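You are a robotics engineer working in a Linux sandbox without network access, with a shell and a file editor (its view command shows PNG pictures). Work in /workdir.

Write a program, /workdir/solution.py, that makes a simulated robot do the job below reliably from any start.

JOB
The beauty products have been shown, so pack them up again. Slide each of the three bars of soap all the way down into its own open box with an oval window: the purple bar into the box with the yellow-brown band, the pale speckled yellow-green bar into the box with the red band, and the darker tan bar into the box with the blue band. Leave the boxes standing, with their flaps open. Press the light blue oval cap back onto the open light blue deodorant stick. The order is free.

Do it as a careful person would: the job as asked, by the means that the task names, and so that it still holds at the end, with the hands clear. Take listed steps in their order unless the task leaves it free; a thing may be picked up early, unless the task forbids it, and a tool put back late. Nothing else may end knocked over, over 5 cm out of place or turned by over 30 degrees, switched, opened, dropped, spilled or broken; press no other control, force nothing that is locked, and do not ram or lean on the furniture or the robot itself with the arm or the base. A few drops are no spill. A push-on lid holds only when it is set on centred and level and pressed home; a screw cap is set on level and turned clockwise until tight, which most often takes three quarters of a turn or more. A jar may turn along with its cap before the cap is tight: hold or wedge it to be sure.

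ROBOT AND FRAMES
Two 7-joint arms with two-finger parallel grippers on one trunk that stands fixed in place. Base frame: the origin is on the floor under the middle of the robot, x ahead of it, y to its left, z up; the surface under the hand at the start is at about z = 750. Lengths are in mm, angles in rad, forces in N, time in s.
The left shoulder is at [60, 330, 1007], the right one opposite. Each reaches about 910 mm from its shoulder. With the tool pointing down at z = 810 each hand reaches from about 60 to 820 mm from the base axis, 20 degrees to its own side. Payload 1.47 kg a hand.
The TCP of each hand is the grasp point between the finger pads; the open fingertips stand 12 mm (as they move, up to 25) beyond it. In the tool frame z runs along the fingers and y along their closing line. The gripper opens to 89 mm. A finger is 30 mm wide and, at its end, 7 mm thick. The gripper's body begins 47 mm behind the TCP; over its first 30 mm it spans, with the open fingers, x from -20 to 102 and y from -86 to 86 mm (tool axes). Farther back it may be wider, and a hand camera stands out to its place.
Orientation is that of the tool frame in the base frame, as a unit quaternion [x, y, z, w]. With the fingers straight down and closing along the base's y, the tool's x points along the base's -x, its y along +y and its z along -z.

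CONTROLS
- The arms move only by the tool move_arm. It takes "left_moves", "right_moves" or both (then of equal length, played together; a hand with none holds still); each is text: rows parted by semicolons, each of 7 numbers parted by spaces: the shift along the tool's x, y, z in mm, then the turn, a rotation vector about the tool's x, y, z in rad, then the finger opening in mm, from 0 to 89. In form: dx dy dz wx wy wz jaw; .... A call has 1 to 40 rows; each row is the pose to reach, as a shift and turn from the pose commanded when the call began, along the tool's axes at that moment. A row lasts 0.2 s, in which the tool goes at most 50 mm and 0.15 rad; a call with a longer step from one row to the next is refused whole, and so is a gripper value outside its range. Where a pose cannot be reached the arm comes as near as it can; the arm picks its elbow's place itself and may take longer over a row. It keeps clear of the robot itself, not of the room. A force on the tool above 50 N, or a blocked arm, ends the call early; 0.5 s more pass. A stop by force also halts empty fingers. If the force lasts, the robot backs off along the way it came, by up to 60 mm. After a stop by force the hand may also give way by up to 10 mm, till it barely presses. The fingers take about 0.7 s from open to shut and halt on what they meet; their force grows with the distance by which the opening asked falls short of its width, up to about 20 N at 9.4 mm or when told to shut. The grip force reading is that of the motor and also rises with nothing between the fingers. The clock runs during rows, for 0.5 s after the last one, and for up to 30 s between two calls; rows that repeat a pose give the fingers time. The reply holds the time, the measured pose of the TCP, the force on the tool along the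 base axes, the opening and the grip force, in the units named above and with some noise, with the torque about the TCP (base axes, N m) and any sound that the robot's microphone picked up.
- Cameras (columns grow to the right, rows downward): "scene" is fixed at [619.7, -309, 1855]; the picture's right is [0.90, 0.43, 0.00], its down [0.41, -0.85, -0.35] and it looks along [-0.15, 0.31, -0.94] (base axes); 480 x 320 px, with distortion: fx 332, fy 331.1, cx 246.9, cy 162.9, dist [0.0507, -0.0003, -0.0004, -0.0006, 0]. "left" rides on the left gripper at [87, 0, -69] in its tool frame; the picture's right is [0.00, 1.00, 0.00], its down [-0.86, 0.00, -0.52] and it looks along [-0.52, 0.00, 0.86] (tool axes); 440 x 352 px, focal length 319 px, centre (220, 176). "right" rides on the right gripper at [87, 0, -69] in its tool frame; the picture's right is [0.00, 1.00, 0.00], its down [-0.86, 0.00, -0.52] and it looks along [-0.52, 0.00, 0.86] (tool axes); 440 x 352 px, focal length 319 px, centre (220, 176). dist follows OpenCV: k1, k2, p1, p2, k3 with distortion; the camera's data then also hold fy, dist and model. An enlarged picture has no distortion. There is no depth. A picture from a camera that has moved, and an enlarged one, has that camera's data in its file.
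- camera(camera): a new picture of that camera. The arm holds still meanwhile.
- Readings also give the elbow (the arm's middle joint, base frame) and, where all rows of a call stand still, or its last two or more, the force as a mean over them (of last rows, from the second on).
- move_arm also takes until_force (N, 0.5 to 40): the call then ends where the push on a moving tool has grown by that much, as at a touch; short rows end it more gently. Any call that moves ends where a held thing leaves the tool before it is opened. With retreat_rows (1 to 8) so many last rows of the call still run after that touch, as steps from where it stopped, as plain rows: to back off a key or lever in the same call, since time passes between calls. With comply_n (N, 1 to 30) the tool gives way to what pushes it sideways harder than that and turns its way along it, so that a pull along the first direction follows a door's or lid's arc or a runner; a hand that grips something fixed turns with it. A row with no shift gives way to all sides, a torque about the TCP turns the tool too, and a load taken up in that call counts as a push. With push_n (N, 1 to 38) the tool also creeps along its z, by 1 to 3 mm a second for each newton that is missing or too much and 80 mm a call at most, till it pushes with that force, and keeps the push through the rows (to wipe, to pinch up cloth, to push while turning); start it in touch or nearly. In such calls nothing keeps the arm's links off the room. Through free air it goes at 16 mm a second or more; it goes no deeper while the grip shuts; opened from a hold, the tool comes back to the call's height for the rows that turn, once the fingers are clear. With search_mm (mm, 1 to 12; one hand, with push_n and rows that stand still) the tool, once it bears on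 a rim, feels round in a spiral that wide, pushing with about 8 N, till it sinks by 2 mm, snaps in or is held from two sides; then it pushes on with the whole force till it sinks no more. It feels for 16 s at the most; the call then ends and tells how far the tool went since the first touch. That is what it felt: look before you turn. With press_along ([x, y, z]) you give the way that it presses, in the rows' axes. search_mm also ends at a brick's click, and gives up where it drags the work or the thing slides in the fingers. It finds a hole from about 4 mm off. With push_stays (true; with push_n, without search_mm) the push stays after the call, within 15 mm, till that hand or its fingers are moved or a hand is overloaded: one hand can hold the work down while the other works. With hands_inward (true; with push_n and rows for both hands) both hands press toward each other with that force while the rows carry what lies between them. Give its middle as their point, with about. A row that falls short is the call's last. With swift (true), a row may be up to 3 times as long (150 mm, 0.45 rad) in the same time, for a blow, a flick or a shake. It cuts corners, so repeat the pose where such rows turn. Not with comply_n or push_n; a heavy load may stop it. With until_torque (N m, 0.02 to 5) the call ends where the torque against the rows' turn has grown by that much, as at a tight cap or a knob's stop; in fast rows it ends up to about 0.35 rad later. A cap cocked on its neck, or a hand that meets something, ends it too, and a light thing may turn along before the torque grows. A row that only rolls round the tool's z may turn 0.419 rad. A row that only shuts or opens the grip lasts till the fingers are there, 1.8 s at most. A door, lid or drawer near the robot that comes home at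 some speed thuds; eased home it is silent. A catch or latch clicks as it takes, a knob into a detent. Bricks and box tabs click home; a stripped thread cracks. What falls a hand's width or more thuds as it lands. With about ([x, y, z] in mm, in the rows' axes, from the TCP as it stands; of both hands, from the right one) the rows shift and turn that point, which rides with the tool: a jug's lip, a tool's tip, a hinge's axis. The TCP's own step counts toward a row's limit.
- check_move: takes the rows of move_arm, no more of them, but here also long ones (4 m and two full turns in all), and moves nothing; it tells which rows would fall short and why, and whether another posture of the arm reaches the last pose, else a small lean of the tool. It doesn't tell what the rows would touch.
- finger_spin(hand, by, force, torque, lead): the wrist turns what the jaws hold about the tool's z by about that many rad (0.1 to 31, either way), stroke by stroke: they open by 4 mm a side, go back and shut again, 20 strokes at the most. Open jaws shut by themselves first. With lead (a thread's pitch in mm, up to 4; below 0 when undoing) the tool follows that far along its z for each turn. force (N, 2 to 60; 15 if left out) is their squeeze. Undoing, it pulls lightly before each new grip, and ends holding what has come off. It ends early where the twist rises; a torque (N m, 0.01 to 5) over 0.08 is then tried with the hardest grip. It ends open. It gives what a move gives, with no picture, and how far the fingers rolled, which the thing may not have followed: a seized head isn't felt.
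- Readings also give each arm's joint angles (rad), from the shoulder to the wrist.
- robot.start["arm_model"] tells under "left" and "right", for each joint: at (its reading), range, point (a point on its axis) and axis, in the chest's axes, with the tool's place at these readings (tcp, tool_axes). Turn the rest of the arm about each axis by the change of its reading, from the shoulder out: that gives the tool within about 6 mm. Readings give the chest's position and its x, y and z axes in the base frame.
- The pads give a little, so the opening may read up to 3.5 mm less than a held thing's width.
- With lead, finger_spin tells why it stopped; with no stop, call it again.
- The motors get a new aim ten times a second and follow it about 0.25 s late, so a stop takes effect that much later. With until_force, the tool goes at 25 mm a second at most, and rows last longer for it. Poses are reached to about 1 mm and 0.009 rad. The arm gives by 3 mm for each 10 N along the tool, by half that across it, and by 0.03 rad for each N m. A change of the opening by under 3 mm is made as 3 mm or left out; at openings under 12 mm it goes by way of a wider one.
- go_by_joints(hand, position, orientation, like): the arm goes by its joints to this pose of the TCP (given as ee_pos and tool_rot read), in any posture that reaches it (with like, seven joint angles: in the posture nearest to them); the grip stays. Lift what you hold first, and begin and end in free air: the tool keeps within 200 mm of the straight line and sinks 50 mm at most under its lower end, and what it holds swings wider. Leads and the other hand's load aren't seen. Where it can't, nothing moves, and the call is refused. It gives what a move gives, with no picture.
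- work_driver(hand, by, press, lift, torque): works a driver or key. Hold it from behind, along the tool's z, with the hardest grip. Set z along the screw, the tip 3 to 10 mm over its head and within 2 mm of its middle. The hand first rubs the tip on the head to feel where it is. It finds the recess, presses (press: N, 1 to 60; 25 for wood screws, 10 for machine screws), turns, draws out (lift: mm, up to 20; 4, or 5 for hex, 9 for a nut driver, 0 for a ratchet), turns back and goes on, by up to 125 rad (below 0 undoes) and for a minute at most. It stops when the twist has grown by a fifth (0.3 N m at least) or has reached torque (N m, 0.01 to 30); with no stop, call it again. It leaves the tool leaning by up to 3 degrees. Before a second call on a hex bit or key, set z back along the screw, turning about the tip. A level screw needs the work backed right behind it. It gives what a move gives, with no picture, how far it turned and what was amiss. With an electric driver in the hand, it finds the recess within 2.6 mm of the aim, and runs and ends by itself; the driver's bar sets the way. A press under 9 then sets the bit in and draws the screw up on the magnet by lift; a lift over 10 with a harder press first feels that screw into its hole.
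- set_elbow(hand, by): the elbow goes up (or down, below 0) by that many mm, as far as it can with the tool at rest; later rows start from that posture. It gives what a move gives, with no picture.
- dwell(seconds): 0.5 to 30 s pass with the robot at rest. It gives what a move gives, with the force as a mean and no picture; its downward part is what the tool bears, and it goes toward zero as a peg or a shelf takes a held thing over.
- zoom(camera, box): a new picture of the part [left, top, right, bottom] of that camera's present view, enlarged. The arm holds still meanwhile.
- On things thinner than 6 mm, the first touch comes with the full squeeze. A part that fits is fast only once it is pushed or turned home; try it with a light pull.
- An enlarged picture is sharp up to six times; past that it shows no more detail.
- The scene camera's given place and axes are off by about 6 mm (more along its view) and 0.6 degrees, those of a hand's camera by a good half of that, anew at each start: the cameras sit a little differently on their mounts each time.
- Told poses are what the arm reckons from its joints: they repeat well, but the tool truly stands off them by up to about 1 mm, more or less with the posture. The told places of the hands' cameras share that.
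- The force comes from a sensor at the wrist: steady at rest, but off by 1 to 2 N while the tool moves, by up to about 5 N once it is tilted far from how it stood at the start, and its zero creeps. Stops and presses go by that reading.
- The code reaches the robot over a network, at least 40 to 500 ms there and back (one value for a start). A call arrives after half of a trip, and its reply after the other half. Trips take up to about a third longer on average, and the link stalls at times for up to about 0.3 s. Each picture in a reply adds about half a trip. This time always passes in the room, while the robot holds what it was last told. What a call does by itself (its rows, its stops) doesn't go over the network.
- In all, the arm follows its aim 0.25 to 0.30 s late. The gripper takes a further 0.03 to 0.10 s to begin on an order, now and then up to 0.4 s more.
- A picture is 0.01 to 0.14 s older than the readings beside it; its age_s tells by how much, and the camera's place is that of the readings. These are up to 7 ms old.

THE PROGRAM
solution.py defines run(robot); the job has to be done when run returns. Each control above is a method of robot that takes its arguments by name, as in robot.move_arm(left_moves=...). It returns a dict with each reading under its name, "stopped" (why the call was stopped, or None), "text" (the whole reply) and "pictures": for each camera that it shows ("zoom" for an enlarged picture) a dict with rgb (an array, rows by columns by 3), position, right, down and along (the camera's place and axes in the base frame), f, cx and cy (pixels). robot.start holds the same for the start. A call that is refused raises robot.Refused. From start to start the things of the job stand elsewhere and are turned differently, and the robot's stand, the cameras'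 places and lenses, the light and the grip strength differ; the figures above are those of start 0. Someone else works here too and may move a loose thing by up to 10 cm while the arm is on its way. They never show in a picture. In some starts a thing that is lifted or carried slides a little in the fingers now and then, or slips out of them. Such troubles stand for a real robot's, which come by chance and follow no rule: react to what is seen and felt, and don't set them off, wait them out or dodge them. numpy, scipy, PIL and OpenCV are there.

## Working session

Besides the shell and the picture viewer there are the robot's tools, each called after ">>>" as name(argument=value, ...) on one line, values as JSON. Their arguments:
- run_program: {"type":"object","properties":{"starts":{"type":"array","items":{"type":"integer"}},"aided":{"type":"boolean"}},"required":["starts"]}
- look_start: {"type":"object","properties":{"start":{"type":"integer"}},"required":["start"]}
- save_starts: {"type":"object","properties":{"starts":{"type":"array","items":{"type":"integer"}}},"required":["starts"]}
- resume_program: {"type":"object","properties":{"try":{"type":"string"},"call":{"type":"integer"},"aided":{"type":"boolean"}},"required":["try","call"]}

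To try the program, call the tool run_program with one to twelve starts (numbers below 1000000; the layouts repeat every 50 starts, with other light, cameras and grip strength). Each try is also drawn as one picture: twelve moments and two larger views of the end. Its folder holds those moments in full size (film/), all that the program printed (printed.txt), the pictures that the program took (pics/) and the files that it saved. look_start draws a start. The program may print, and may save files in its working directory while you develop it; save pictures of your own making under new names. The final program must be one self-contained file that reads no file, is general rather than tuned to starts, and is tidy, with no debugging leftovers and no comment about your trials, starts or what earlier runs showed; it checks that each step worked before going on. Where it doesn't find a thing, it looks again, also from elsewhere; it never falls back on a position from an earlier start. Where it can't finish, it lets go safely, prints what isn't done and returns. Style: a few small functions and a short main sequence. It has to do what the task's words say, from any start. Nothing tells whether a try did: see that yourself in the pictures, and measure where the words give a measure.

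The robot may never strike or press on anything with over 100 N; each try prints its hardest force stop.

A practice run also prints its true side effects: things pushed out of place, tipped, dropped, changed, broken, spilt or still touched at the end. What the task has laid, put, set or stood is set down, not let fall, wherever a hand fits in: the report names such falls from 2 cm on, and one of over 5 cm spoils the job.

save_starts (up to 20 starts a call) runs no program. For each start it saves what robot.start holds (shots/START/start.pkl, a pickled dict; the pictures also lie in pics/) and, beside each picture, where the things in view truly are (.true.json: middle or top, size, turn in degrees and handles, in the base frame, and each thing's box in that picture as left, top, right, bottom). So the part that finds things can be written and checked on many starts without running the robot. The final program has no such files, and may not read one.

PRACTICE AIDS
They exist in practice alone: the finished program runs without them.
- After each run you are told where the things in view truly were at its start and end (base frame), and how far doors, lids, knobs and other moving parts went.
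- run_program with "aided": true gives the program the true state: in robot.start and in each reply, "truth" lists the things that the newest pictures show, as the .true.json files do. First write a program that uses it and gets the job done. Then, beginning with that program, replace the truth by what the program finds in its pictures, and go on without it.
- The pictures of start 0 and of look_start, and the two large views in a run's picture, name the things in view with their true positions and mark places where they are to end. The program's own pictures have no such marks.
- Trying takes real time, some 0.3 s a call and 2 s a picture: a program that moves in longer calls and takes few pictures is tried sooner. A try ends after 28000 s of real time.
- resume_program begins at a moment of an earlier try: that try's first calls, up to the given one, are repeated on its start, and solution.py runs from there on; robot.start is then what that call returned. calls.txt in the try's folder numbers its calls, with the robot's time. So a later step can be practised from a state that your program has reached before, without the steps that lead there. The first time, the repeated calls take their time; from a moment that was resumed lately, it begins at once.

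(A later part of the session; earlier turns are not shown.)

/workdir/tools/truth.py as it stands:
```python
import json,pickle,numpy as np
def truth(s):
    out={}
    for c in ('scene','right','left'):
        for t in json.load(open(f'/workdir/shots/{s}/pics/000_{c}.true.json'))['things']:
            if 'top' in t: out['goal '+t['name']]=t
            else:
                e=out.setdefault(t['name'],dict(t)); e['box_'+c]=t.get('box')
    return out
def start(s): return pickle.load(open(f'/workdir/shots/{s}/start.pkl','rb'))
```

View /workdir/view/scenes0.png

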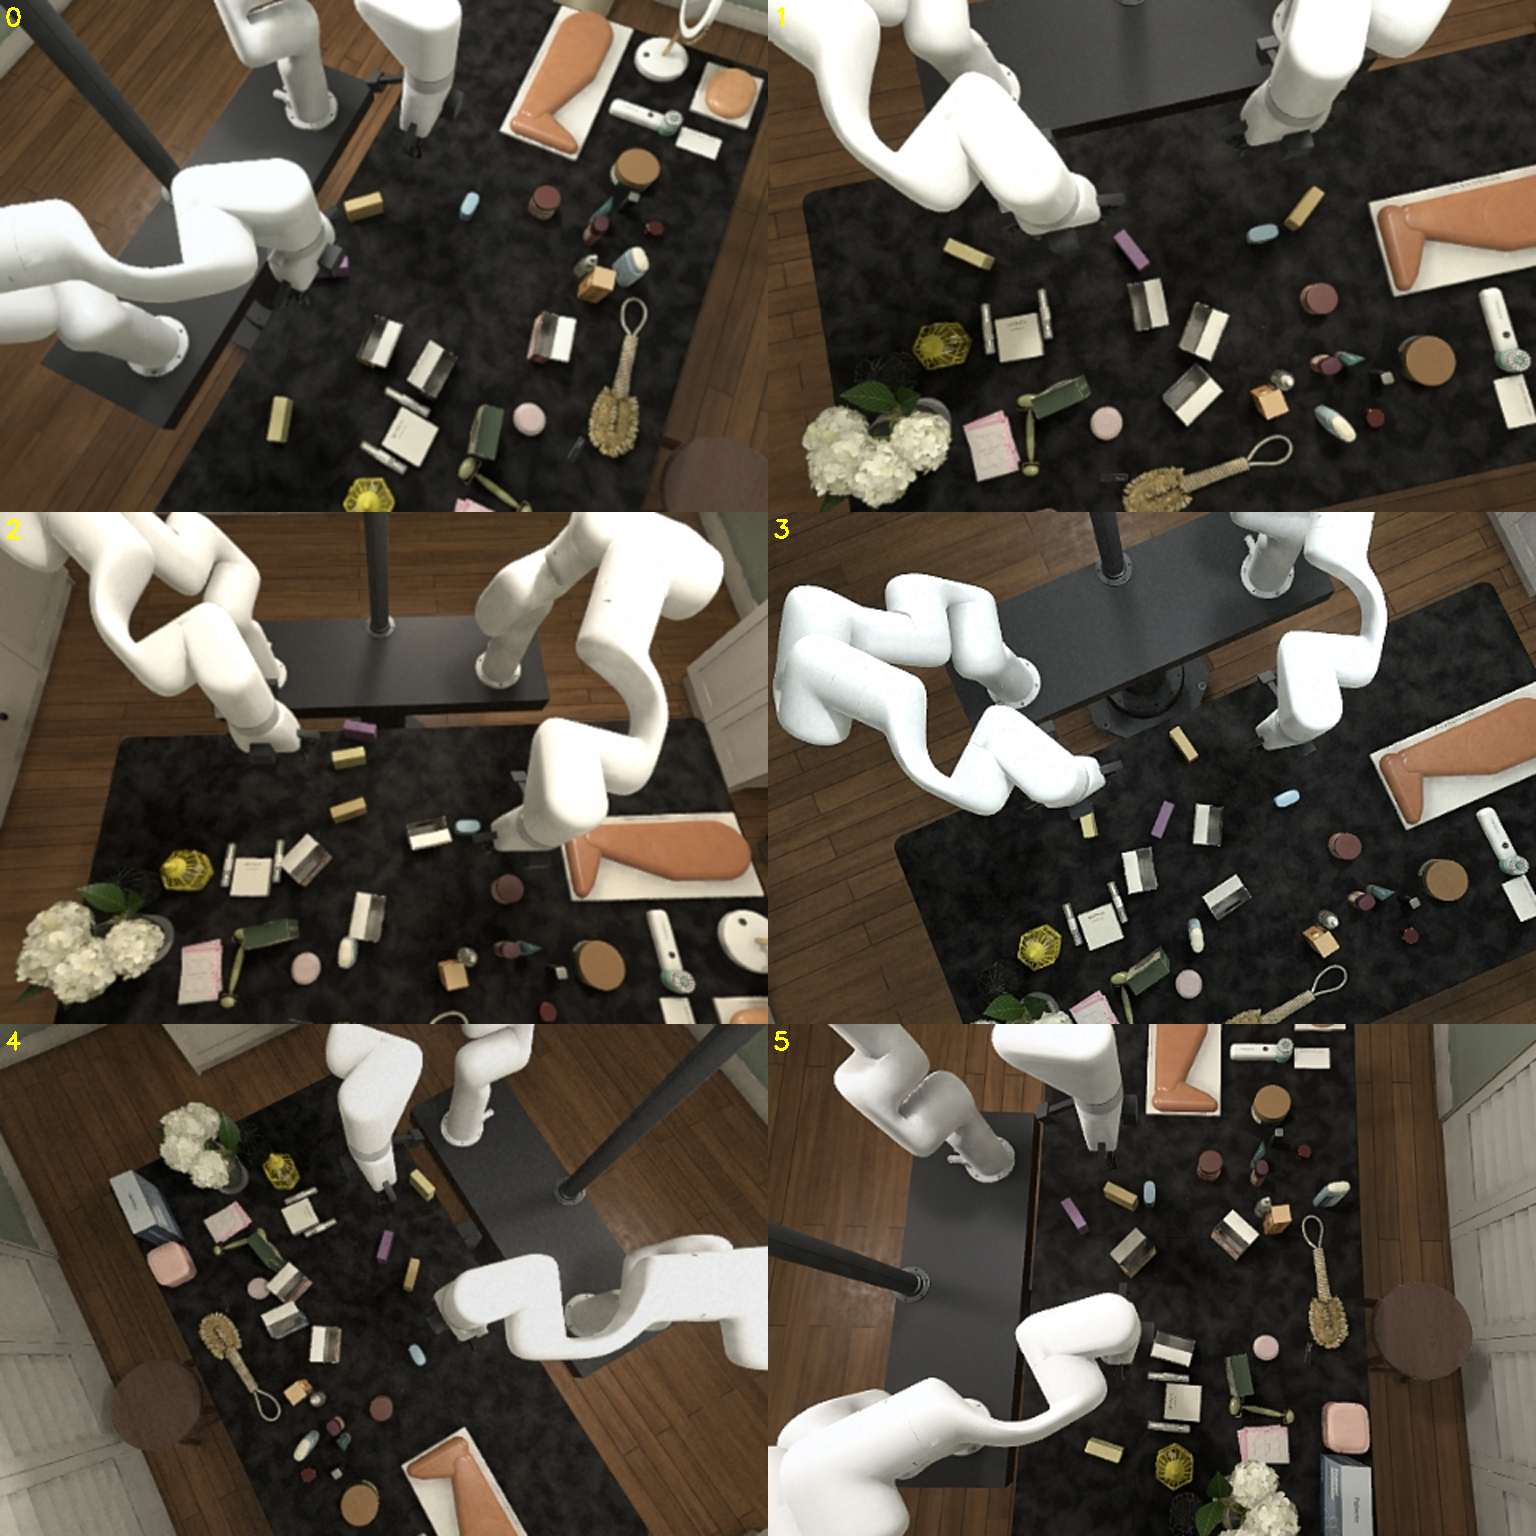

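```bash
cd /workdir; python3 -c "
import sys; sys.path.insert(0,'tools')
from truth import *
import collections
names=collections.Counter()
sz=collections.defaultdict(set)
for s in range(50):
    T=truth(s); S=start(s)
    for n,t in T.items():
        names[n]+=1
        if 'size' in t: sz[n].add(tuple(t['size'])+tuple(t.get('foot_top_z',[])))
    row='%2d'%s
    for n in ['lavender soap','goal lavender soap box','mint soap','goal mint soap box','oatmeal soap','goal oatmeal soap box','deodorant cap','deodorant stick']:
        t=T.get(n) or T.get(n[5:])
        if t:
            c=t.get('centre') or t['top']; row+=' |%3d %4d %4d'%(c[0],c[1],t['yaw'])
        else: row+=' |      -      '
    print(row)
for n in names: print(n,names[n],sz[n])
"
```

```text
 0 |310  -29 -149 |468 -132  -87 |374 -346  -69 |772   24  -81 |310  131   44 |614 -137   85 |520  240  -90 |877  238  126
 1 |449 -115 -155 |619  -30  -36 |386 -421 -128 |557 -122   -2 |441  228  -50 |722  -71  -59 |470  140  -90 |843  178 -153
 2 |259  -61 -104 |715  -34  169 |333  -90   99 |      -       |470  -91  107 |526   90  -80 |520  190  -90 |778  -91   -6
 3 |499 -138  134 |724  -76  100 |431 -294  -12 |558  -38  151 |362  -25 -170 |584 -215  166 |570  140  -90 |760 -174  164
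 4 |449 -109   44 |703   56 -122 |267 -217  -78 |720 -129 -161 |425   -5 -134 |779  -48  176 |520  190  -90 |870  244 -150
 5 |292  174  124 |448   72   48 |389 -370  164 |668  122  -43 |401  228  -26 |540 -127  166 |      -       |909  237    8
 6 |334   85  179 |678  -90  156 |261  -43  113 |802 -113  140 |328  327 -134 |528  -72  172 |520  190  -90 |722   64   67
 7 |271 -140   79 |729  -11  -26 |323 -218  -84 |499  -99 -118 |378  200   21 |609 -114  144 |520  190  -90 |894  189   21
 8 |265   71   58 |430 -117  152 |303  -14   22 |701  -62   47 |283  258  -57 |572  276   99 |520  240  -90 |740  140   14
 9 |337  -95  -75 |650 -166  -55 |448 -414   88 |457 -240   10 |445  167   83 |707  -23  -39 |520  190  -90 |643  144   -9
10 |489 -282  -32 |767 -108   39 |338  -60  -30 |615 -190   13 |373  123 -148 |644    2   89 |570  190  -90 |737   38   86
11 |423   78 -121 |622   56  -82 |305 -361  -82 |746   33  -54 |468  188  135 |520   39   81 |570  190  -90 |788  -50   12
12 |473   87 -129 |690 -129   -7 |356 -253  171 |516 -125  -35 |289  -13  -20 |671   97   97 |520  190  -90 |901  194   38
13 |323   11   49 |664 -120  -80 |442 -216  -30 |526  -97   18 |285  249  -53 |489   11  127 |520  140  -90 |785 -158   61
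14 |374  189  -62 |779  -38 -169 |346 -227  -84 |516 -105  -45 |489  341   56 |465   50  -94 |520  190  -90 |583  191 -109
15 |332  -18  130 |598 -127 -110 |252 -147  127 |425  -39 -128 |330  319   66 |598  112   29 |470  190  -90 |708  -75  124
16 |411  -91 -122 |725  -58   54 |329 -265  -73 |479 -290  -84 |431  132  130 |492 -100 -113 |      -       |814  -17  148
17 |260 -249  122 |699  -42  -16 |399 -263 -156 |462   32  -88 |335  145   15 |589   49 -160 |470  190  -90 |620  140  161
18 |411 -132 -120 |539  -46  -93 |336  -21  133 |885  -41  -41 |409  337  -62 |486  104 -158 |570  240  -90 |781   39  -62
19 |225  -42   -5 |438  -49 -129 |248 -117  -33 |670  -80  -67 |364  221  -82 |514   67 -156 |470  190  -90 |647   97  139
20 |845  457 -139 |582  491  -99 |834  602  139 |409  450   98 |879   16   28 |733  460 -111 |      -       |237  218  -54
21 |285 -134  -69 |520   48 -134 |472 -155   91 |673 -169 -140 |383  134  107 |728   -6   38 |520  140  -90 |838  -27 -177
22 |286  181  154 |638  206  116 |433 -238  -44 |795  -41    5 |449  305  -62 |376   39 -168 |520  240  -90 |593   63    9
23 |323 -225   14 |654 -133 -111 |424 -327   61 |712  -15   47 |278   71  170 |362  -41  -86 |      -       |628  111  141
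24 |314  -10  106 |768   40   11 |399 -308   80 |470 -174  143 |378  326   76 |648   88  -19 |570  190  -90 |776  -47  -13
25 |331  -56   87 |504   74  151 |278 -224  -79 |577 -127  -72 |297  232  -23 |642  100  -20 |470  240  -90 |665  172    0
26 |455   51  -41 |746  -28  106 |477 -247   44 |615  -62  -90 |327  155 -138 |710   99  150 |570  240  -90 |672  209   92
27 |480  191   79 |570 -204   -3 |356 -387 -121 |759  -40 -118 |358  279  -23 |631   92  -56 |570  190  -90 |925  231  145
28 |434  134  -59 |481   26  101 |365 -296   14 |360 -140 -158 |496 -118 -114 |664  -63   78 |520  190  -90 |599  125   82
29 |399  -40  112 |768  -63 -159 |350   55  -52 |585 -104  175 |310  135   12 |591    3   92 |470  240  -90 |788   34  173
30 |440  213   10 |694   10 -144 |323 -240   77 |559  114 -133 |292  -22   22 |373   81  178 |520  240  -90 |832   51   18
31 |312 -286  -17 |537  -18  -56 |323 -419  147 |584 -252 -170 |363  129 -166 |629   76  -83 |520  140  -90 |850  -55  -93
32 |350 -257  104 |542  -53  -91 |418 -430   28 |758   25  135 |376  -71  -97 |440   99  -27 |520  190  -90 |593  184   81
33 |320 -218 -133 |538   -3 -174 |344 -389  -19 |713 -139 -156 |367   89  -17 |658  104  121 |470  140  -90 |797  202  169
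34 |829  356  144 |627  351  -70 |920  531  157 |773  644  -69 |810   82   81 |575  250  143 |      -       |228  245  150
35 |935  214  100 |418  463  155 |799  337  171 |705  396   98 |813  223  122 |613  462   84 |      -       |247  219  -97
36 |280 -193 -116 |438  105   60 |308   27  -52 |407 -234 -148 |375  218 -148 |457    0  -50 |470  240  -90 |594  193  -20
37 |337  162 -162 |603  -37  130 |293 -175  131 |435    4 -107 |294  274  -80 |718   13 -122 |470  240  -90 |887  250   51
38 |359  116  -92 |833    7  130 |445  -75  -12 |682  -87   82 |294  227 -108 |578  -72   -8 |520  240  -90 |737  222   -2
39 |384   17 -162 |693   26 -149 |480 -407  -42 |576 -170  -54 |340  167   59 |734  134   69 |520  190  -90 |816    5   64
40 |289 -180   88 |518   95  151 |430 -224   90 |782   47  132 |429  284 -110 |567  236   90 |520  240  -90 |716  -37   19
41 |419  -68  -31 |462 -134    9 |306  -63  -54 |480   61   39 |356   41   27 |624  -35   31 |470  190  -90 |775   32   78
42 |217 -193   60 |692 -157 -172 |322 -428 -101 |326 -223 -148 |325  140 -101 |602   88 -152 |470  140  -90 |797  -50 -100
43 |335  108   38 |379   12  174 |244  -70  -88 |491  214  100 |240  213  -51 |641  110   14 |      -       |939  351   98
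44 |291  -45    2 |699   70  -49 |307 -140 -168 |439   16  -83 |371  286 -113 |570  188   10 |470  190  -90 |668  -33    3
45 |326   39  -65 |609   23 -169 |418 -158   86 |472  -38 -120 |540  149 -160 |455   67   39 |570  240  -90 |799  213  -94
46 |365  -52  144 |491  -67  -84 |433 -443   63 |836 -159 -150 |355  146 -167 |597   25   -3 |570  140  -90 |691  129   56
47 |379 -110  125 |706   -9  154 |294 -380 -175 |581  -94  159 |282  -25 -144 |689 -138  -60 |470  190  -90 |820  216  123
48 |385 -156  -84 |636  224   74 |524 -107   96 |562   91    0 |326  282 -104 |657  -27   89 |570  240  -90 |800  113 -169
49 |301 -250 -179 |409   90   -4 |387 -401  173 |584   30  -37 |326  -72   -3 |610  159  141 |520  190  -90 |691    4 -129
lavender soap 50 {(81.0, 25.0, 56.0, 750.0, 806.0)}
goal lavender soap box 49 {(84.0, 28.0)}
mint soap 50 {(78.0, 25.0, 56.0, 750.0, 806.0)}
goal mint soap box 48 {(82.0, 28.0)}
oatmeal soap 50 {(81.0, 25.0, 56.0, 750.0, 806.0)}
goal oatmeal soap box 49 {(84.0, 28.0)}
deodorant stick 50 {(56.0, 28.0, 105.0, 750.0, 855.0)}
lavender soap box flap 33 set()
deodorant cap 43 {(57.0, 28.0, 34.0, 750.0, 783.0)}
lavender soap box 25 {(88.0, 32.0, 66.0, 750.0, 816.0)}
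oatmeal soap box flap 37 set()
body butter jar lid 33 {(57.0, 57.0, 12.0, 802.0, 814.0)}
oatmeal soap box 29 {(88.0, 32.0, 66.0, 750.0, 816.0)}
body butter jar 21 {(56.0, 56.0, 60.0, 750.0, 810.0)}
perfume vial 44 {(16.0, 16.0, 81.0, 749.0, 767.0)}
perfume sample box flap 30 set()
mint soap box flap 35 set()
mint soap box 27 {(86.0, 32.0, 66.0, 750.0, 816.0)}
face sponge box flap 16 set()
perfume cap 23 {(16.0, 16.0, 22.0, 749.0, 767.0)}
citrus perfume spray head 16 set()
foundation cap 7 {(36.0, 27.0, 28.0, 806.0, 834.0)}
primer tube 5 {(31.0, 24.0, 95.0, 757.0, 852.0)}
oil dropper 2 {(21.0, 21.0, 73.0, 765.0, 838.0)}
foundation bottle 3 {(36.0, 27.0, 76.0, 750.0, 826.0)}
perfume sample box 5 {(79.0, 18.0, 79.0, 750.0, 768.0)}
yellow cage hook 4 set()
yellow cage lid 2 set()
lipstick cap 3 {(19.0, 19.0, 42.0, 776.0, 818.0)}
face oil box flap 1 set()
lip balm pot lid 1 {(33.0, 33.0, 11.0, 767.0, 778.0)}
lipstick 3 {(19.0, 19.0, 63.0, 750.0, 813.0)}
cleansing balm jar lid 2 {(89.0, 89.0, 21.0, 776.0, 797.0)}
face sponge 1 set()
face sponge box 1 {(85.0, 42.0, 118.0, 750.0, 867.0)}
```

```bash
cd /workdir; cat > tools/mont.py <<'E'
import cv2,numpy as np,sys
def mont(files,out,cols=2,scale=1.0,labels=None):
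    ims=[f if isinstance(f,np.ndarray) else cv2.imread(f) for f in files]
    ims=[cv2.resize(i,None,fx=scale,fy=scale,interpolation=cv2.INTER_CUBIC if scale>1 else cv2.INTER_AREA) for i in ims]
    h=max(i.shape[0] for i in ims); w=max(i.shape[1] for i in ims)
    rows=(len(ims)+cols-1)//cols
    o=np.zeros((rows*h,cols*w,3),np.uint8)
    for k,i in enumerate(ims):
        if labels: cv2.putText(i,str(labels[k]),(5,18),0,0.55,(0,255,255),2)
        o[k//cols*h:k//cols*h+i.shape[0],k%cols*w:k%cols*w+i.shape[1]]=i
    cv2.imwrite(out,o)
if __name__=='__main__':
    f=sys.argv[4:]
    mont(f,sys.argv[1],int(sys.argv[2]),float(sys.argv[3]),[x.split('/')[-1][:-4] for x in f])
E
python3 -c "
import sys; sys.path.insert(0,'tools')
from mont import *
from truth import *
L=[20,34,35,43,18,27]
mont([f'shots/{s}/pics/000_scene.png' for s in L],'view/a.png',2,1.6,L)
for s in range(50):
    S=start(s); p=S['pictures']; print(s,p['scene']['position'],p['scene']['f'],p['left']['f'],p['right']['f'],S['left_ee_pos'],S['right_ee_pos']) if s in L or s<4 else 0
"
```

```text
0 [ 619.7 -309.  1855. ] 332.0 318.8 318.8 [412.3, 209.8, 1034.0] [373.1, -118.0, 1067.1]
1 [ 589.7  -84.2 1869.5] 353.7 318.8 318.8 [370.8, 124.9, 1070.7] [423.6, -186.7, 1060.7]
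2 [ 734.3   -6.6 1731.2] 255.3 318.8 318.8 [602.6, 227.3, 987.7] [417.9, -198.8, 1014.0]
3 [ 505.9 -139.7 2090.3] 361.6 318.8 318.8 [443.9, 131.0, 1006.9] [392.1, -245.9, 1096.7]
18 [ 864.2  134.9 1790.6] 267.8 318.8 318.8 [423.1, 187.5, 1035.3] [363.6, -144.9, 1093.9]
20 [ 795.7  298.6 1860.9] 244.1 318.8 318.8 [362.7, 528.2, 1096.3] [385.9, 66.2, 1055.7]
27 [ 395.3 -309.8 1893.7] 227.1 318.8 318.8 [425.2, 182.6, 1004.4] [446.8, -120.2, 1019.2]
34 [ 657.8  571.  1858.2] 265.0 318.8 318.8 [419.2, 484.9, 1053.8] [463.0, -4.2, 1067.6]
35 [ 713.1  153.9 1847.6] 234.0 318.8 318.8 [377.0, 518.7, 1078.3] [462.5, 12.9, 1053.6]
43 [ 310.1  139.2 1925.1] 246.7 318.8 318.8 [455.1, 423.3, 1071.8] [461.8, -28.1, 1006.1]
```

View /workdir/view/a.png

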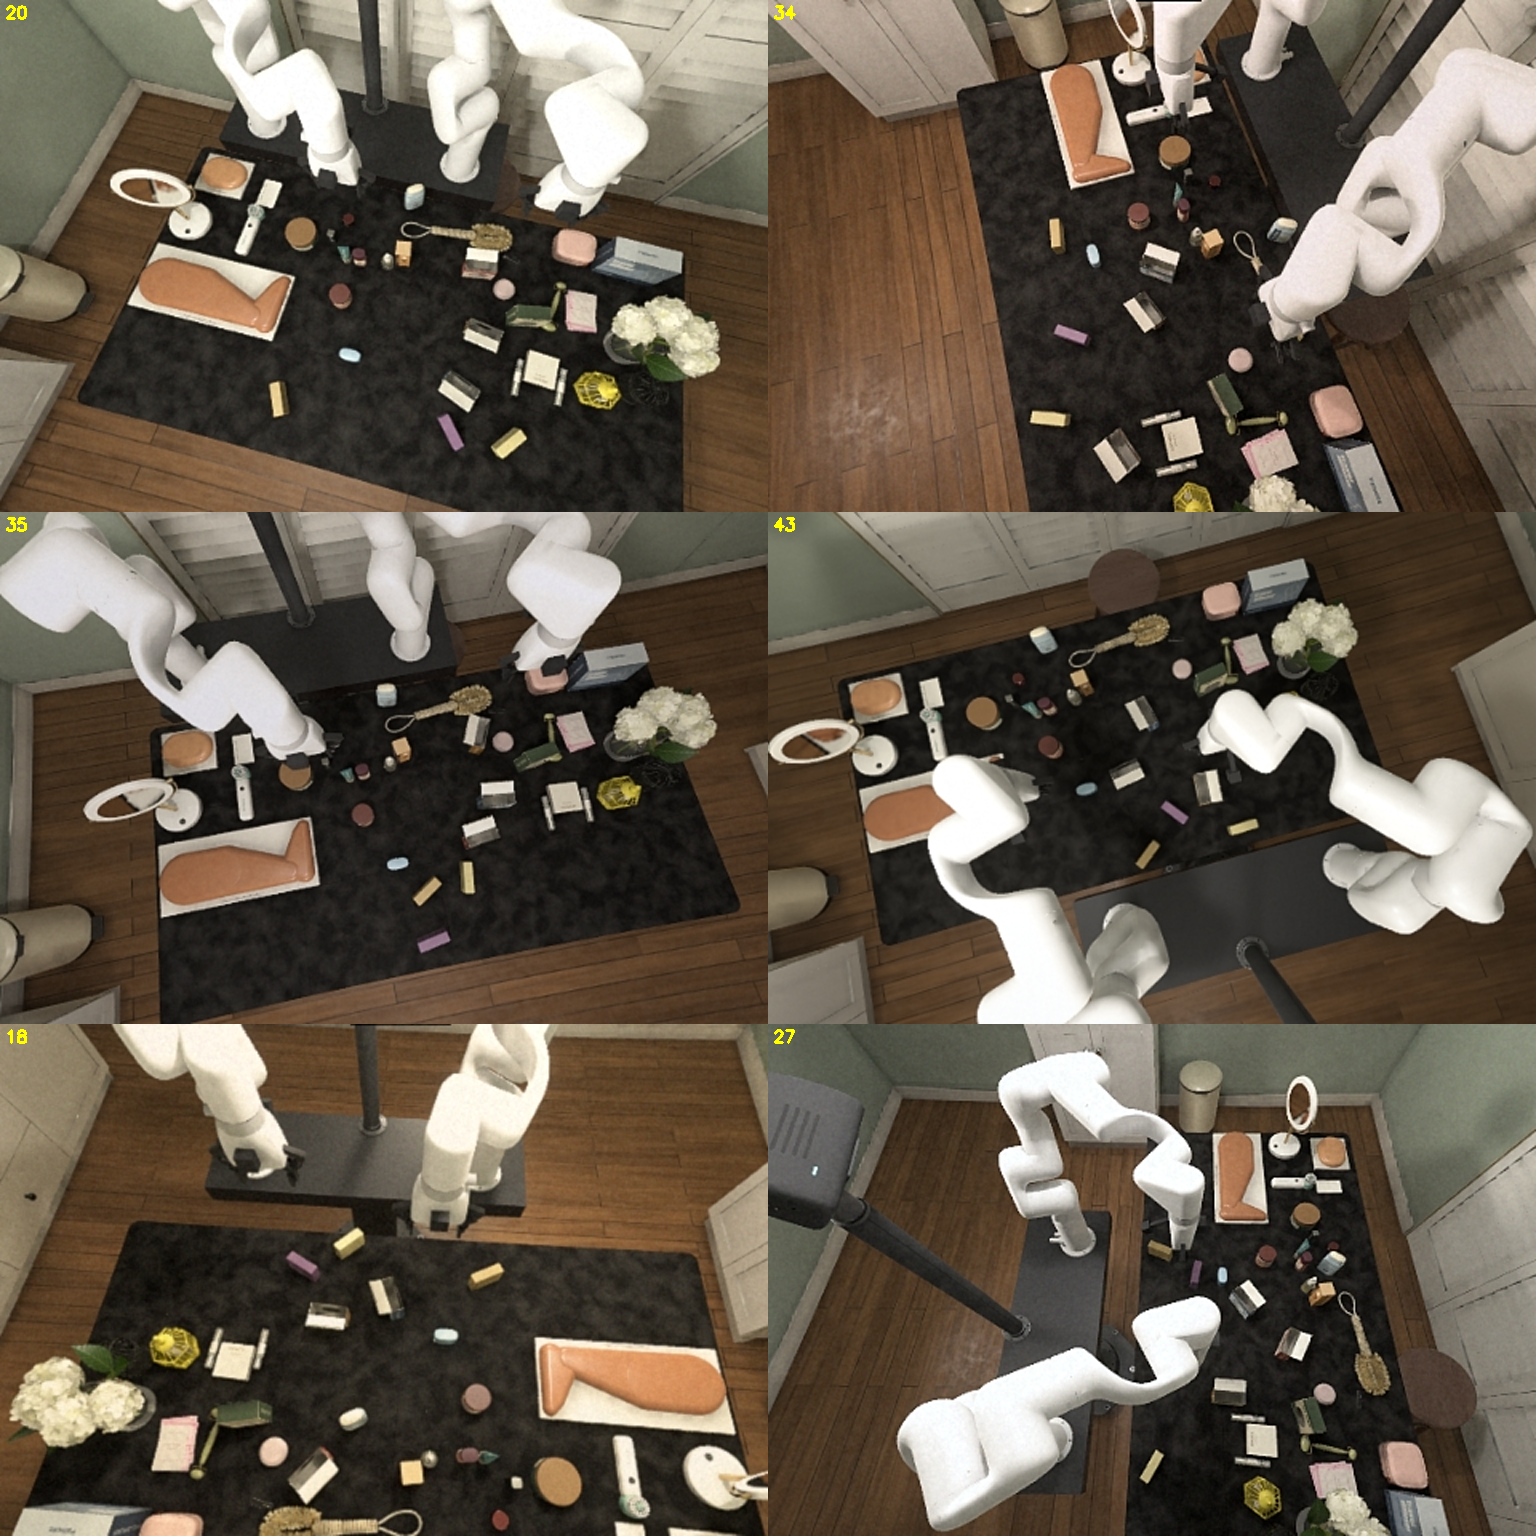

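```bash
cd /workdir
cat > solution.py <<'E'
import numpy as np, os, sys, time, pickle
from scipy.spatial.transform import Rotation as Rot

def pose(r,h):
    return np.array(r[h+'_ee_pos'],float), Rot.from_quat(r[h+'_tool_rot']).as_matrix()

def goto(robot,r,h,p,R,jaw=89,**kw):
    p0,R0=pose(r,h)
    d=R0.T@(np.array(p)-p0); w=Rot.from_matrix(R0.T@R).as_rotvec()
    n=int(max(np.linalg.norm(d)/40,np.linalg.norm(w)/0.13))+1
    rows=';'.join(' '.join('%.4f'%v for v in [*(d*k/n),*(w*k/n),jaw]) for k in range(1,n+1))
    t=time.time()
    r=robot.move_arm(**{h+'_moves':rows},**kw)
    print('move',n,time.time()-t,list(r['pictures']),r['stopped'],np.round(pose(r,h)[0]-p,1),np.round(Rot.from_matrix(R.T@pose(r,h)[1]).as_rotvec(),4))
    return r
def down(yaw):
    return Rot.from_euler('z',yaw,degrees=True).as_matrix()@np.diag([-1.,1,-1])
def run(robot):
    print(os.getcwd(),os.listdir('.'),os.path.exists('/workdir/tools'),sys.version,os.cpu_count())
    print([x for x in dir(robot) if not x.startswith('_')])
    r=robot.start
    for box in ([200,170,300,270],[310,180,380,240],[370,140,430,200]):
        t=time.time(); z=robot.zoom(camera='scene',box=box); print(time.time()-t,z['text'],{k:(v if k!='rgb' else v.shape) for k,v in z['pictures']['zoom'].items()})
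    r=goto(robot,r,'right',[440,-132,930],down(0))
    print(r['text']); print(r.keys())
    t=time.time(); z=robot.camera(camera='right'); print(time.time()-t, z['text'])
    z=robot.zoom(camera='right',box=[110,88,330,264]); print({k:(v if k!='rgb' else v.shape) for k,v in z['pictures']['zoom'].items()})
    r=goto(robot,r,'right',[468,-132,880],down(0),jaw=25)
    robot.camera(camera='right')
    r=goto(robot,r,'right',[590,-132,900],down(0),jaw=0)
    robot.camera(camera='right')
    r=goto(robot,r,'right',[374,-346,880],down(0),jaw=50)
    robot.camera(camera='right')
    r=goto(robot,r,'left',[310,131,880],down(0),jaw=50)
    robot.camera(camera='left')
    r=goto(robot,r,'left',[520,240,860],down(0),jaw=50)
    robot.camera(camera='left')
    r=goto(robot,r,'left',[740,238,950],Rot.from_euler('y',-25,degrees=True).as_matrix()@down(0),jaw=50)
    robot.camera(camera='left')
    robot.zoom(camera='left',box=[110,88,330,264])
    c=robot.check_move(left_moves='0 0 300 0 0 0 50'); print(c)
E
```

```text
(no output)
```

>>> run_program(starts=[0], aided=true)

```text
start 0: the program ran to its end; ended at 14 s after 20 calls; force stops 0; side effects: none; picture: runs/005_start0/film.png
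truly, at the start (base frame, mm): lavender soap middle [310.0, -29.0, 778.0], turned -149.0 degrees; lavender soap box top [468.0, -132.0, 752.0], turned -87.0 degrees; mint soap middle [374.0, -346.0, 778.0], turned -69.0 degrees; mint soap box top [772.0, 24.0, 752.0], turned -81.0 degrees; oatmeal soap middle [310.0, 131.0, 778.0], turned 44.0 degrees; oatmeal soap box top [614.0, -137.0, 752.0], turned 85.0 degrees; deodorant stick middle [877.0, 238.0, 802.0], turned 126.0 degrees; lavender soap box flap middle [499.0, -130.0, 823.0], turned to 160.0 degrees (shut 0.0, open 160.0); deodorant cap middle [520.0, 240.0, 767.0], turned -90.0 degrees; lavender soap box middle [468.0, -132.0, 783.0], turned -87.0 degrees; oatmeal soap box flap middle [583.0, -135.0, 823.0], turned to 160.0 degrees (shut 0.0, open 160.0); body butter jar lid middle [667.0, 310.0, 808.0], turned -76.0 degrees; oatmeal soap box middle [614.0, -137.0, 783.0], turned 85.0 degrees; body butter jar middle [667.0, 310.0, 780.0], turned -76.0 degrees; perfume vial middle [571.0, -207.0, 758.0], turned -93.0 degrees; perfume sample box flap middle [573.0, -261.0, 759.0], turned to 0.0 degrees (shut 0.0, open 160.0)
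truly, at the end (base frame, mm): lavender soap middle [310.0, -29.0, 778.0], turned -149.0 degrees; lavender soap box top [468.0, -132.0, 752.0], turned -87.0 degrees; mint soap middle [374.0, -346.0, 778.0], turned -69.0 degrees; mint soap box top [772.0, 24.0, 752.0], turned -81.0 degrees; oatmeal soap middle [310.0, 131.0, 778.0], turned 44.0 degrees; oatmeal soap box top [614.0, -137.0, 752.0], turned 85.0 degrees; deodorant stick middle [877.0, 238.0, 802.0], turned 126.0 degrees; foundation cap middle [787.0, 289.0, 820.0], turned -82.0 degrees; oil dropper middle [800.0, 209.0, 802.0], turned -76.0 degrees; face oil box flap middle [828.0, 171.0, 844.0], turned to -0.0 degrees (shut 0.0, open 160.0); body butter jar lid middle [667.0, 310.0, 808.0], turned -76.0 degrees; primer tube middle [788.0, 331.0, 804.0], turned 101.0 degrees; foundation bottle middle [787.0, 289.0, 788.0], turned -82.0 degrees; face oil bottle middle [800.0, 209.0, 780.0], turned -76.0 degrees; face oil box middle [828.0, 171.0, 796.0], turned -81.0 degrees; body butter jar middle [667.0, 310.0, 780.0], turned -76.0 degrees
truly, parts that move: lavender soap box flap turns from 0 (shut) to 160 (open) degrees: 160 at the start, 160 to 160 on the way, 160 at the end; oatmeal soap box flap turns from 0 (shut) to 160 (open) degrees: 160 at the start, 160 to 160 on the way, 160 at the end; perfume sample box flap turns from 0 (shut) to 160 (open) degrees: 0 at the start, 0 to 0 on the way, 0 at the end; citrus perfume spray head slides from 0 (shut) to 2 (open) mm: -0 at the start, -0 to -0 on the way, -0 at the end; face sponge box flap turns from 0 (shut) to 160 (open) degrees: -0 at the start, -0 to -0 on the way, -0 at the end; yellow cage lid turns from 0 (shut) to 105 (open) degrees: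 -0 at the start, -0 to -0 on the way, -0 at the end; face oil box flap turns from 0 (shut) to 160 (open) degrees: -0 at the start, -0 to -0 on the way, -0 at the end
s stretched; short by 7.0 mm and 0.0 rad; no clear posture reaches the last pose from here)', 'left hand would fall short': 'row 1 (row 1: the arm is stretched; short by 7.0 mm and 0.0 rad; no clear posture reaches the last pose from here)', 'truth': [{'name': 'lavender soap', 'centre': [310.0, -29.0, 778.0], 'size': [81.0, 25.0, 56.0], 'yaw': -149.0, 'tilt': 0, 'foot_top_z': [750.0, 806.0]}, {'name': 'lavender soap box', 'top': [468.0, -132.0, 752.0], 'size': [84.0, 28.0], 'yaw': -87.0}, {'name': 'mint soap', 'centre': [374.0, -346.0, 778.0], 'size': [78.0, 25.0, 56.0], 'yaw': -69.0, 'tilt': 0, 'foot_top_z': [750.0, 806.0]}, {'name': 'mint soap box', 'top': [772.0, 24.0, 752.0], 'size': [82.0, 28.0], 'yaw': -81.0}, {'name': 'oatmeal soap', 'centre': [310.0, 131.0, 778.0], 'size': [81.0, 25.0, 56.0], 'yaw': 44.0, 'tilt': 0, 'foot_top_z': [750.0, 806.0]}, {'name': 'oatmeal soap box', 'top': [614.0, -137.0, 752.0], 'size': [84.0, 28.0], 'yaw': 85.0}, {'name': 'deodorant stick', 'centre': [877.0, 238.0, 802.0], 'size': [56.0, 28.0, 105.0], 'yaw': 126.0, 'tilt': 0, 'foot_top_z': [750.0, 855.0]}, {'name': 'foundation cap', 'centre': [787.0, 289.0, 820.0], 'size': [36.0, 27.0, 28.0], 'yaw': -82.0, 'tilt': 0, 'foot_top_z': [806.0, 834.0]}, {'name': 'oil dropper', 'centre': [800.0, 209.0, 802.0], 'size': [21.0, 21.0, 73.0], 'yaw': -76.0, 'tilt': 0, 'foot_top_z': [765.0, 838.0]}, {'name': 'face oil box flap', 'centre': [828.0, 171.0, 844.0], 'handles': [[808.0, 168.0, 844.0]], 'moves': 'turns', 'axis': [-0.16, 0.99, 0.0], 'pivot': [847.0, 174.0, 844.0], 'now': -0.0, 'shut_open': [0.0, 160.0]}, {'name': 'body butter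 jar lid', 'centre': [667.0, 310.0, 808.0], 'size': [57.0, 57.0, 12.0], 'yaw': -76.0, 'tilt': 0, 'foot_top_z': [802.0, 814.0]}, {'name': 'primer tube', 'centre': [788.0, 331.0, 804.0], 'size': [31.0, 24.0, 95.0], 'yaw': 101.0, 'tilt': 180, 'foot_top_z': [757.0, 852.0]}, {'name': 'foundation bottle', 'centre': [787.0, 289.0, 788.0], 'size': [36.0, 27.0, 76.0], 'yaw': -82.0, 'tilt': 0, 'foot_top_z': [750.0, 826.0]}, {'name': 'face oil bottle', 'centre': [800.0, 209.0, 780.0], 'size': [34.0, 34.0, 61.0], 'yaw': -76.0, 'tilt': 0, 'foot_top_z': [750.0, 811.0]}, {'name': 'face oil box', 'centre': [828.0, 171.0, 796.0], 'size': [40.0, 40.0, 93.0], 'yaw': -81.0, 'tilt': 0, 'foot_top_z': [750.0, 843.0]}, {'name': 'body butter jar', 'centre': [667.0, 310.0, 780.0], 'size': [56.0, 56.0, 60.0], 'yaw': -76.0, 'tilt': 0, 'foot_top_z': [750.0, 810.0]}], 'pictures': {}}
```

```bash
cd /workdir; ls runs/005_start0 runs/005_start0/pics; cut -c1-420 runs/005_start0/printed.txt | grep -v '^$' | head -90; cat runs/005_start0/calls.txt | cut -c1-150
```

```text
runs/005_start0:
calls.txt
film
film.png
pics
printed.txt
solution.py

runs/005_start0/pics:
000_left.json
000_left.png
000_right.json
000_right.png
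000_scene.json
000_scene.png
001_zoom.json
001_zoom.png
002_zoom.json
002_zoom.png
003_zoom.json
003_zoom.png
005_right.json
005_right.png
006_zoom.json
006_zoom.png
008_right.json
008_right.png
011_right.json
011_right.png
013_right.json
013_right.png
015_left.json
015_left.png
018_left.json
018_left.png
020_left.json
020_left.png
021_zoom.json
021_zoom.png
/workdir/runs/005_start0 ['.link', 'solution.py', 'printed.txt', 'pics'] True 3.13.15 (main, Aug  5 2026, 12:25:43) [GCC 15.3.0] 2
['Refused', 'start']
1.9650444984436035 3.21 times; it has an f, cx and cy of its own {'position': array([ 619.7, -309. , 1855. ]), 'right': array([0.9012, 0.4333, 0.    ]), 'down': array([ 0.4066, -0.8458, -0.3454]), 'along': array([-0.1497,  0.3113, -0.9385]), 'f': 1064.7, 'cx': 229.9, 'cy': -22.9, 'age_s': 0.06, 'rgb': (320, 480, 3)}
1.435823917388916 5.34 times; it has an f, cx and cy of its own {'position': array([ 619.7, -309. , 1855. ]), 'right': array([0.9012, 0.4333, 0.    ]), 'down': array([ 0.4066, -0.8458, -0.3454]), 'along': array([-0.1497,  0.3113, -0.9385]), 'f': 1771.7, 'cx': -280.5, 'cy': -91.2, 'age_s': 0.076, 'rgb': (320, 480, 3)}
1.3487563133239746 5.35 times; it has an f, cx and cy of its own {'position': array([ 619.7, -309. , 1855. ]), 'right': array([0.9012, 0.4333, 0.    ]), 'down': array([ 0.4066, -0.8458, -0.3454]), 'along': array([-0.1497,  0.3113, -0.9385]), 'f': 1776.5, 'cx': -570.5, 'cy': 122.0, 'age_s': 0.113, 'rgb': (320, 480, 3)}
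move 4 3.393238067626953 [] None [-0.2 -1.1  0.3] [0.    0.002 0.002]
clock: 1.9
left_ee_pos: [412.2, 209.8, 1034.1]
left_tool_rot: [0.0, 1.0, 0.0, 0.001]
left_contact_force: [0.3, 0.1, 0.3]
left_moment: [-0.02, 0.04, 0.01]
left_gripper_width: 88.8
left_grasp_force: 0.1
left_joint angles: [0.663, -0.379, -0.283, 2.208, -0.106, 1.3, -2.714]
left_elbow: [19.9, 379.0, 1297.9]
right_ee_pos: [439.8, -133.1, 930.3]
right_tool_rot: [0.001, 1.0, 0.0, -0.001]
right_contact_force: [-0.1, -0.1, 0.3]
right_moment: [0.02, -0.03, -0.01]
right_gripper_width: 88.8
right_grasp_force: 0.0
right_joint angles: [1.047, -0.11, -0.555, 2.255, -0.068, 0.984, -2.608]
right_elbow: [90.2, -333.0, 1303.0]
right joints allow a turn about the tool's z of: [5.585, -1.222]
chest position: [-0.0, 0.0, 1007.0]
chest axes: [[1.0, 0.0, 0.0], [0.0, 1.0, 0.0], [0.0, 0.0, 1.0]]
dict_keys(['stopped', 'text', 'clock', 'left_ee_pos', 'left_tool_rot', 'left_contact_force', 'left_moment', 'left_gripper_width', 'left_grasp_force', 'left_joint angles', 'left_elbow', 'right_ee_pos', 'right_tool_rot', 'right_contact_force', 'right_moment', 'right_gripper_width', 'right_grasp_force', 'right_joint angles', 'right_elbow', "right joints allow a turn about the tool's z of", 'chest position', 'chest axes'
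1.2037544250488281 taken
{'position': array([ 353. , -132.9,  999.8]), 'right': array([0.0012, 1.    , 0.0022]), 'down': array([ 0.8557, -0.0023,  0.5173]), 'along': array([ 0.5173,  0.0013, -0.8557]), 'f': 637.6, 'cx': 220.0, 'cy': 176.0, 'age_s': 0.039, 'rgb': (352, 440, 3)}
move 2 2.6080877780914307 [] None [0.6 0.4 0. ] [-0.002 -0.004 -0.002]
move 4 4.144266128540039 [] None [ 0.   0.7 -0.6] [ 0.002  0.004 -0.004]
move 8 5.145013332366943 [] None [-1.9  0.9 -0.6] [ 0.    -0.004  0.002]
move 6 4.564708471298218 [] None [ 0.  -0.5 -0.2] [-0.002 -0.002  0.   ]
move 6 4.7471373081207275 [] None [ 0.4  0.7 -0.8] [0.002 0.    0.   ]
move 6 4.749178171157837 [] None [-0.1 -0.5 -0.2] [-0.0035  0.0031  0.0028]
{'stopped': None, 'text': 'left hand would fall short: row 1 (row 1: the arm is stretched; short by 7.0 mm and 0.0 rad; no clear posture reaches the last pose from here)', 'left hand would fall short': 'row 1 (row 1: the arm is stretched; short by 7.0 mm and 0.0 rad; no clear posture reaches the last pose from here)', 'truth': [{'name': 'lavender soap', 'centre': [310.0, -29.0, 778.0], 'size': [81.0, 25.0, 56.0], 'ya
1 0.1 s zoom
2 0.2 s zoom
3 0.4 s zoom
4 1.9 s move_arm
5 2.0 s camera
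6 2.2 s zoom
7 3.3 s move_arm
8 3.4 s camera
9 5.0 s move_arm
10 5.1 s camera
11 7.4 s move_arm
12 7.5 s camera
13 9.4 s move_arm
14 9.5 s camera
15 11.5 s move_arm
16 11.6 s camera
17 13.7 s move_arm
18 13.8 s camera
19 13.9 s zoom
20 14.1 s check_move
```

```bash
cd /workdir; P=runs/005_start0/pics; python3 tools/mont.py view/a.png 3 1.25 $P/00[1-9]*.png $P/01*.png $P/02*.png
```

```text
(no output)
```

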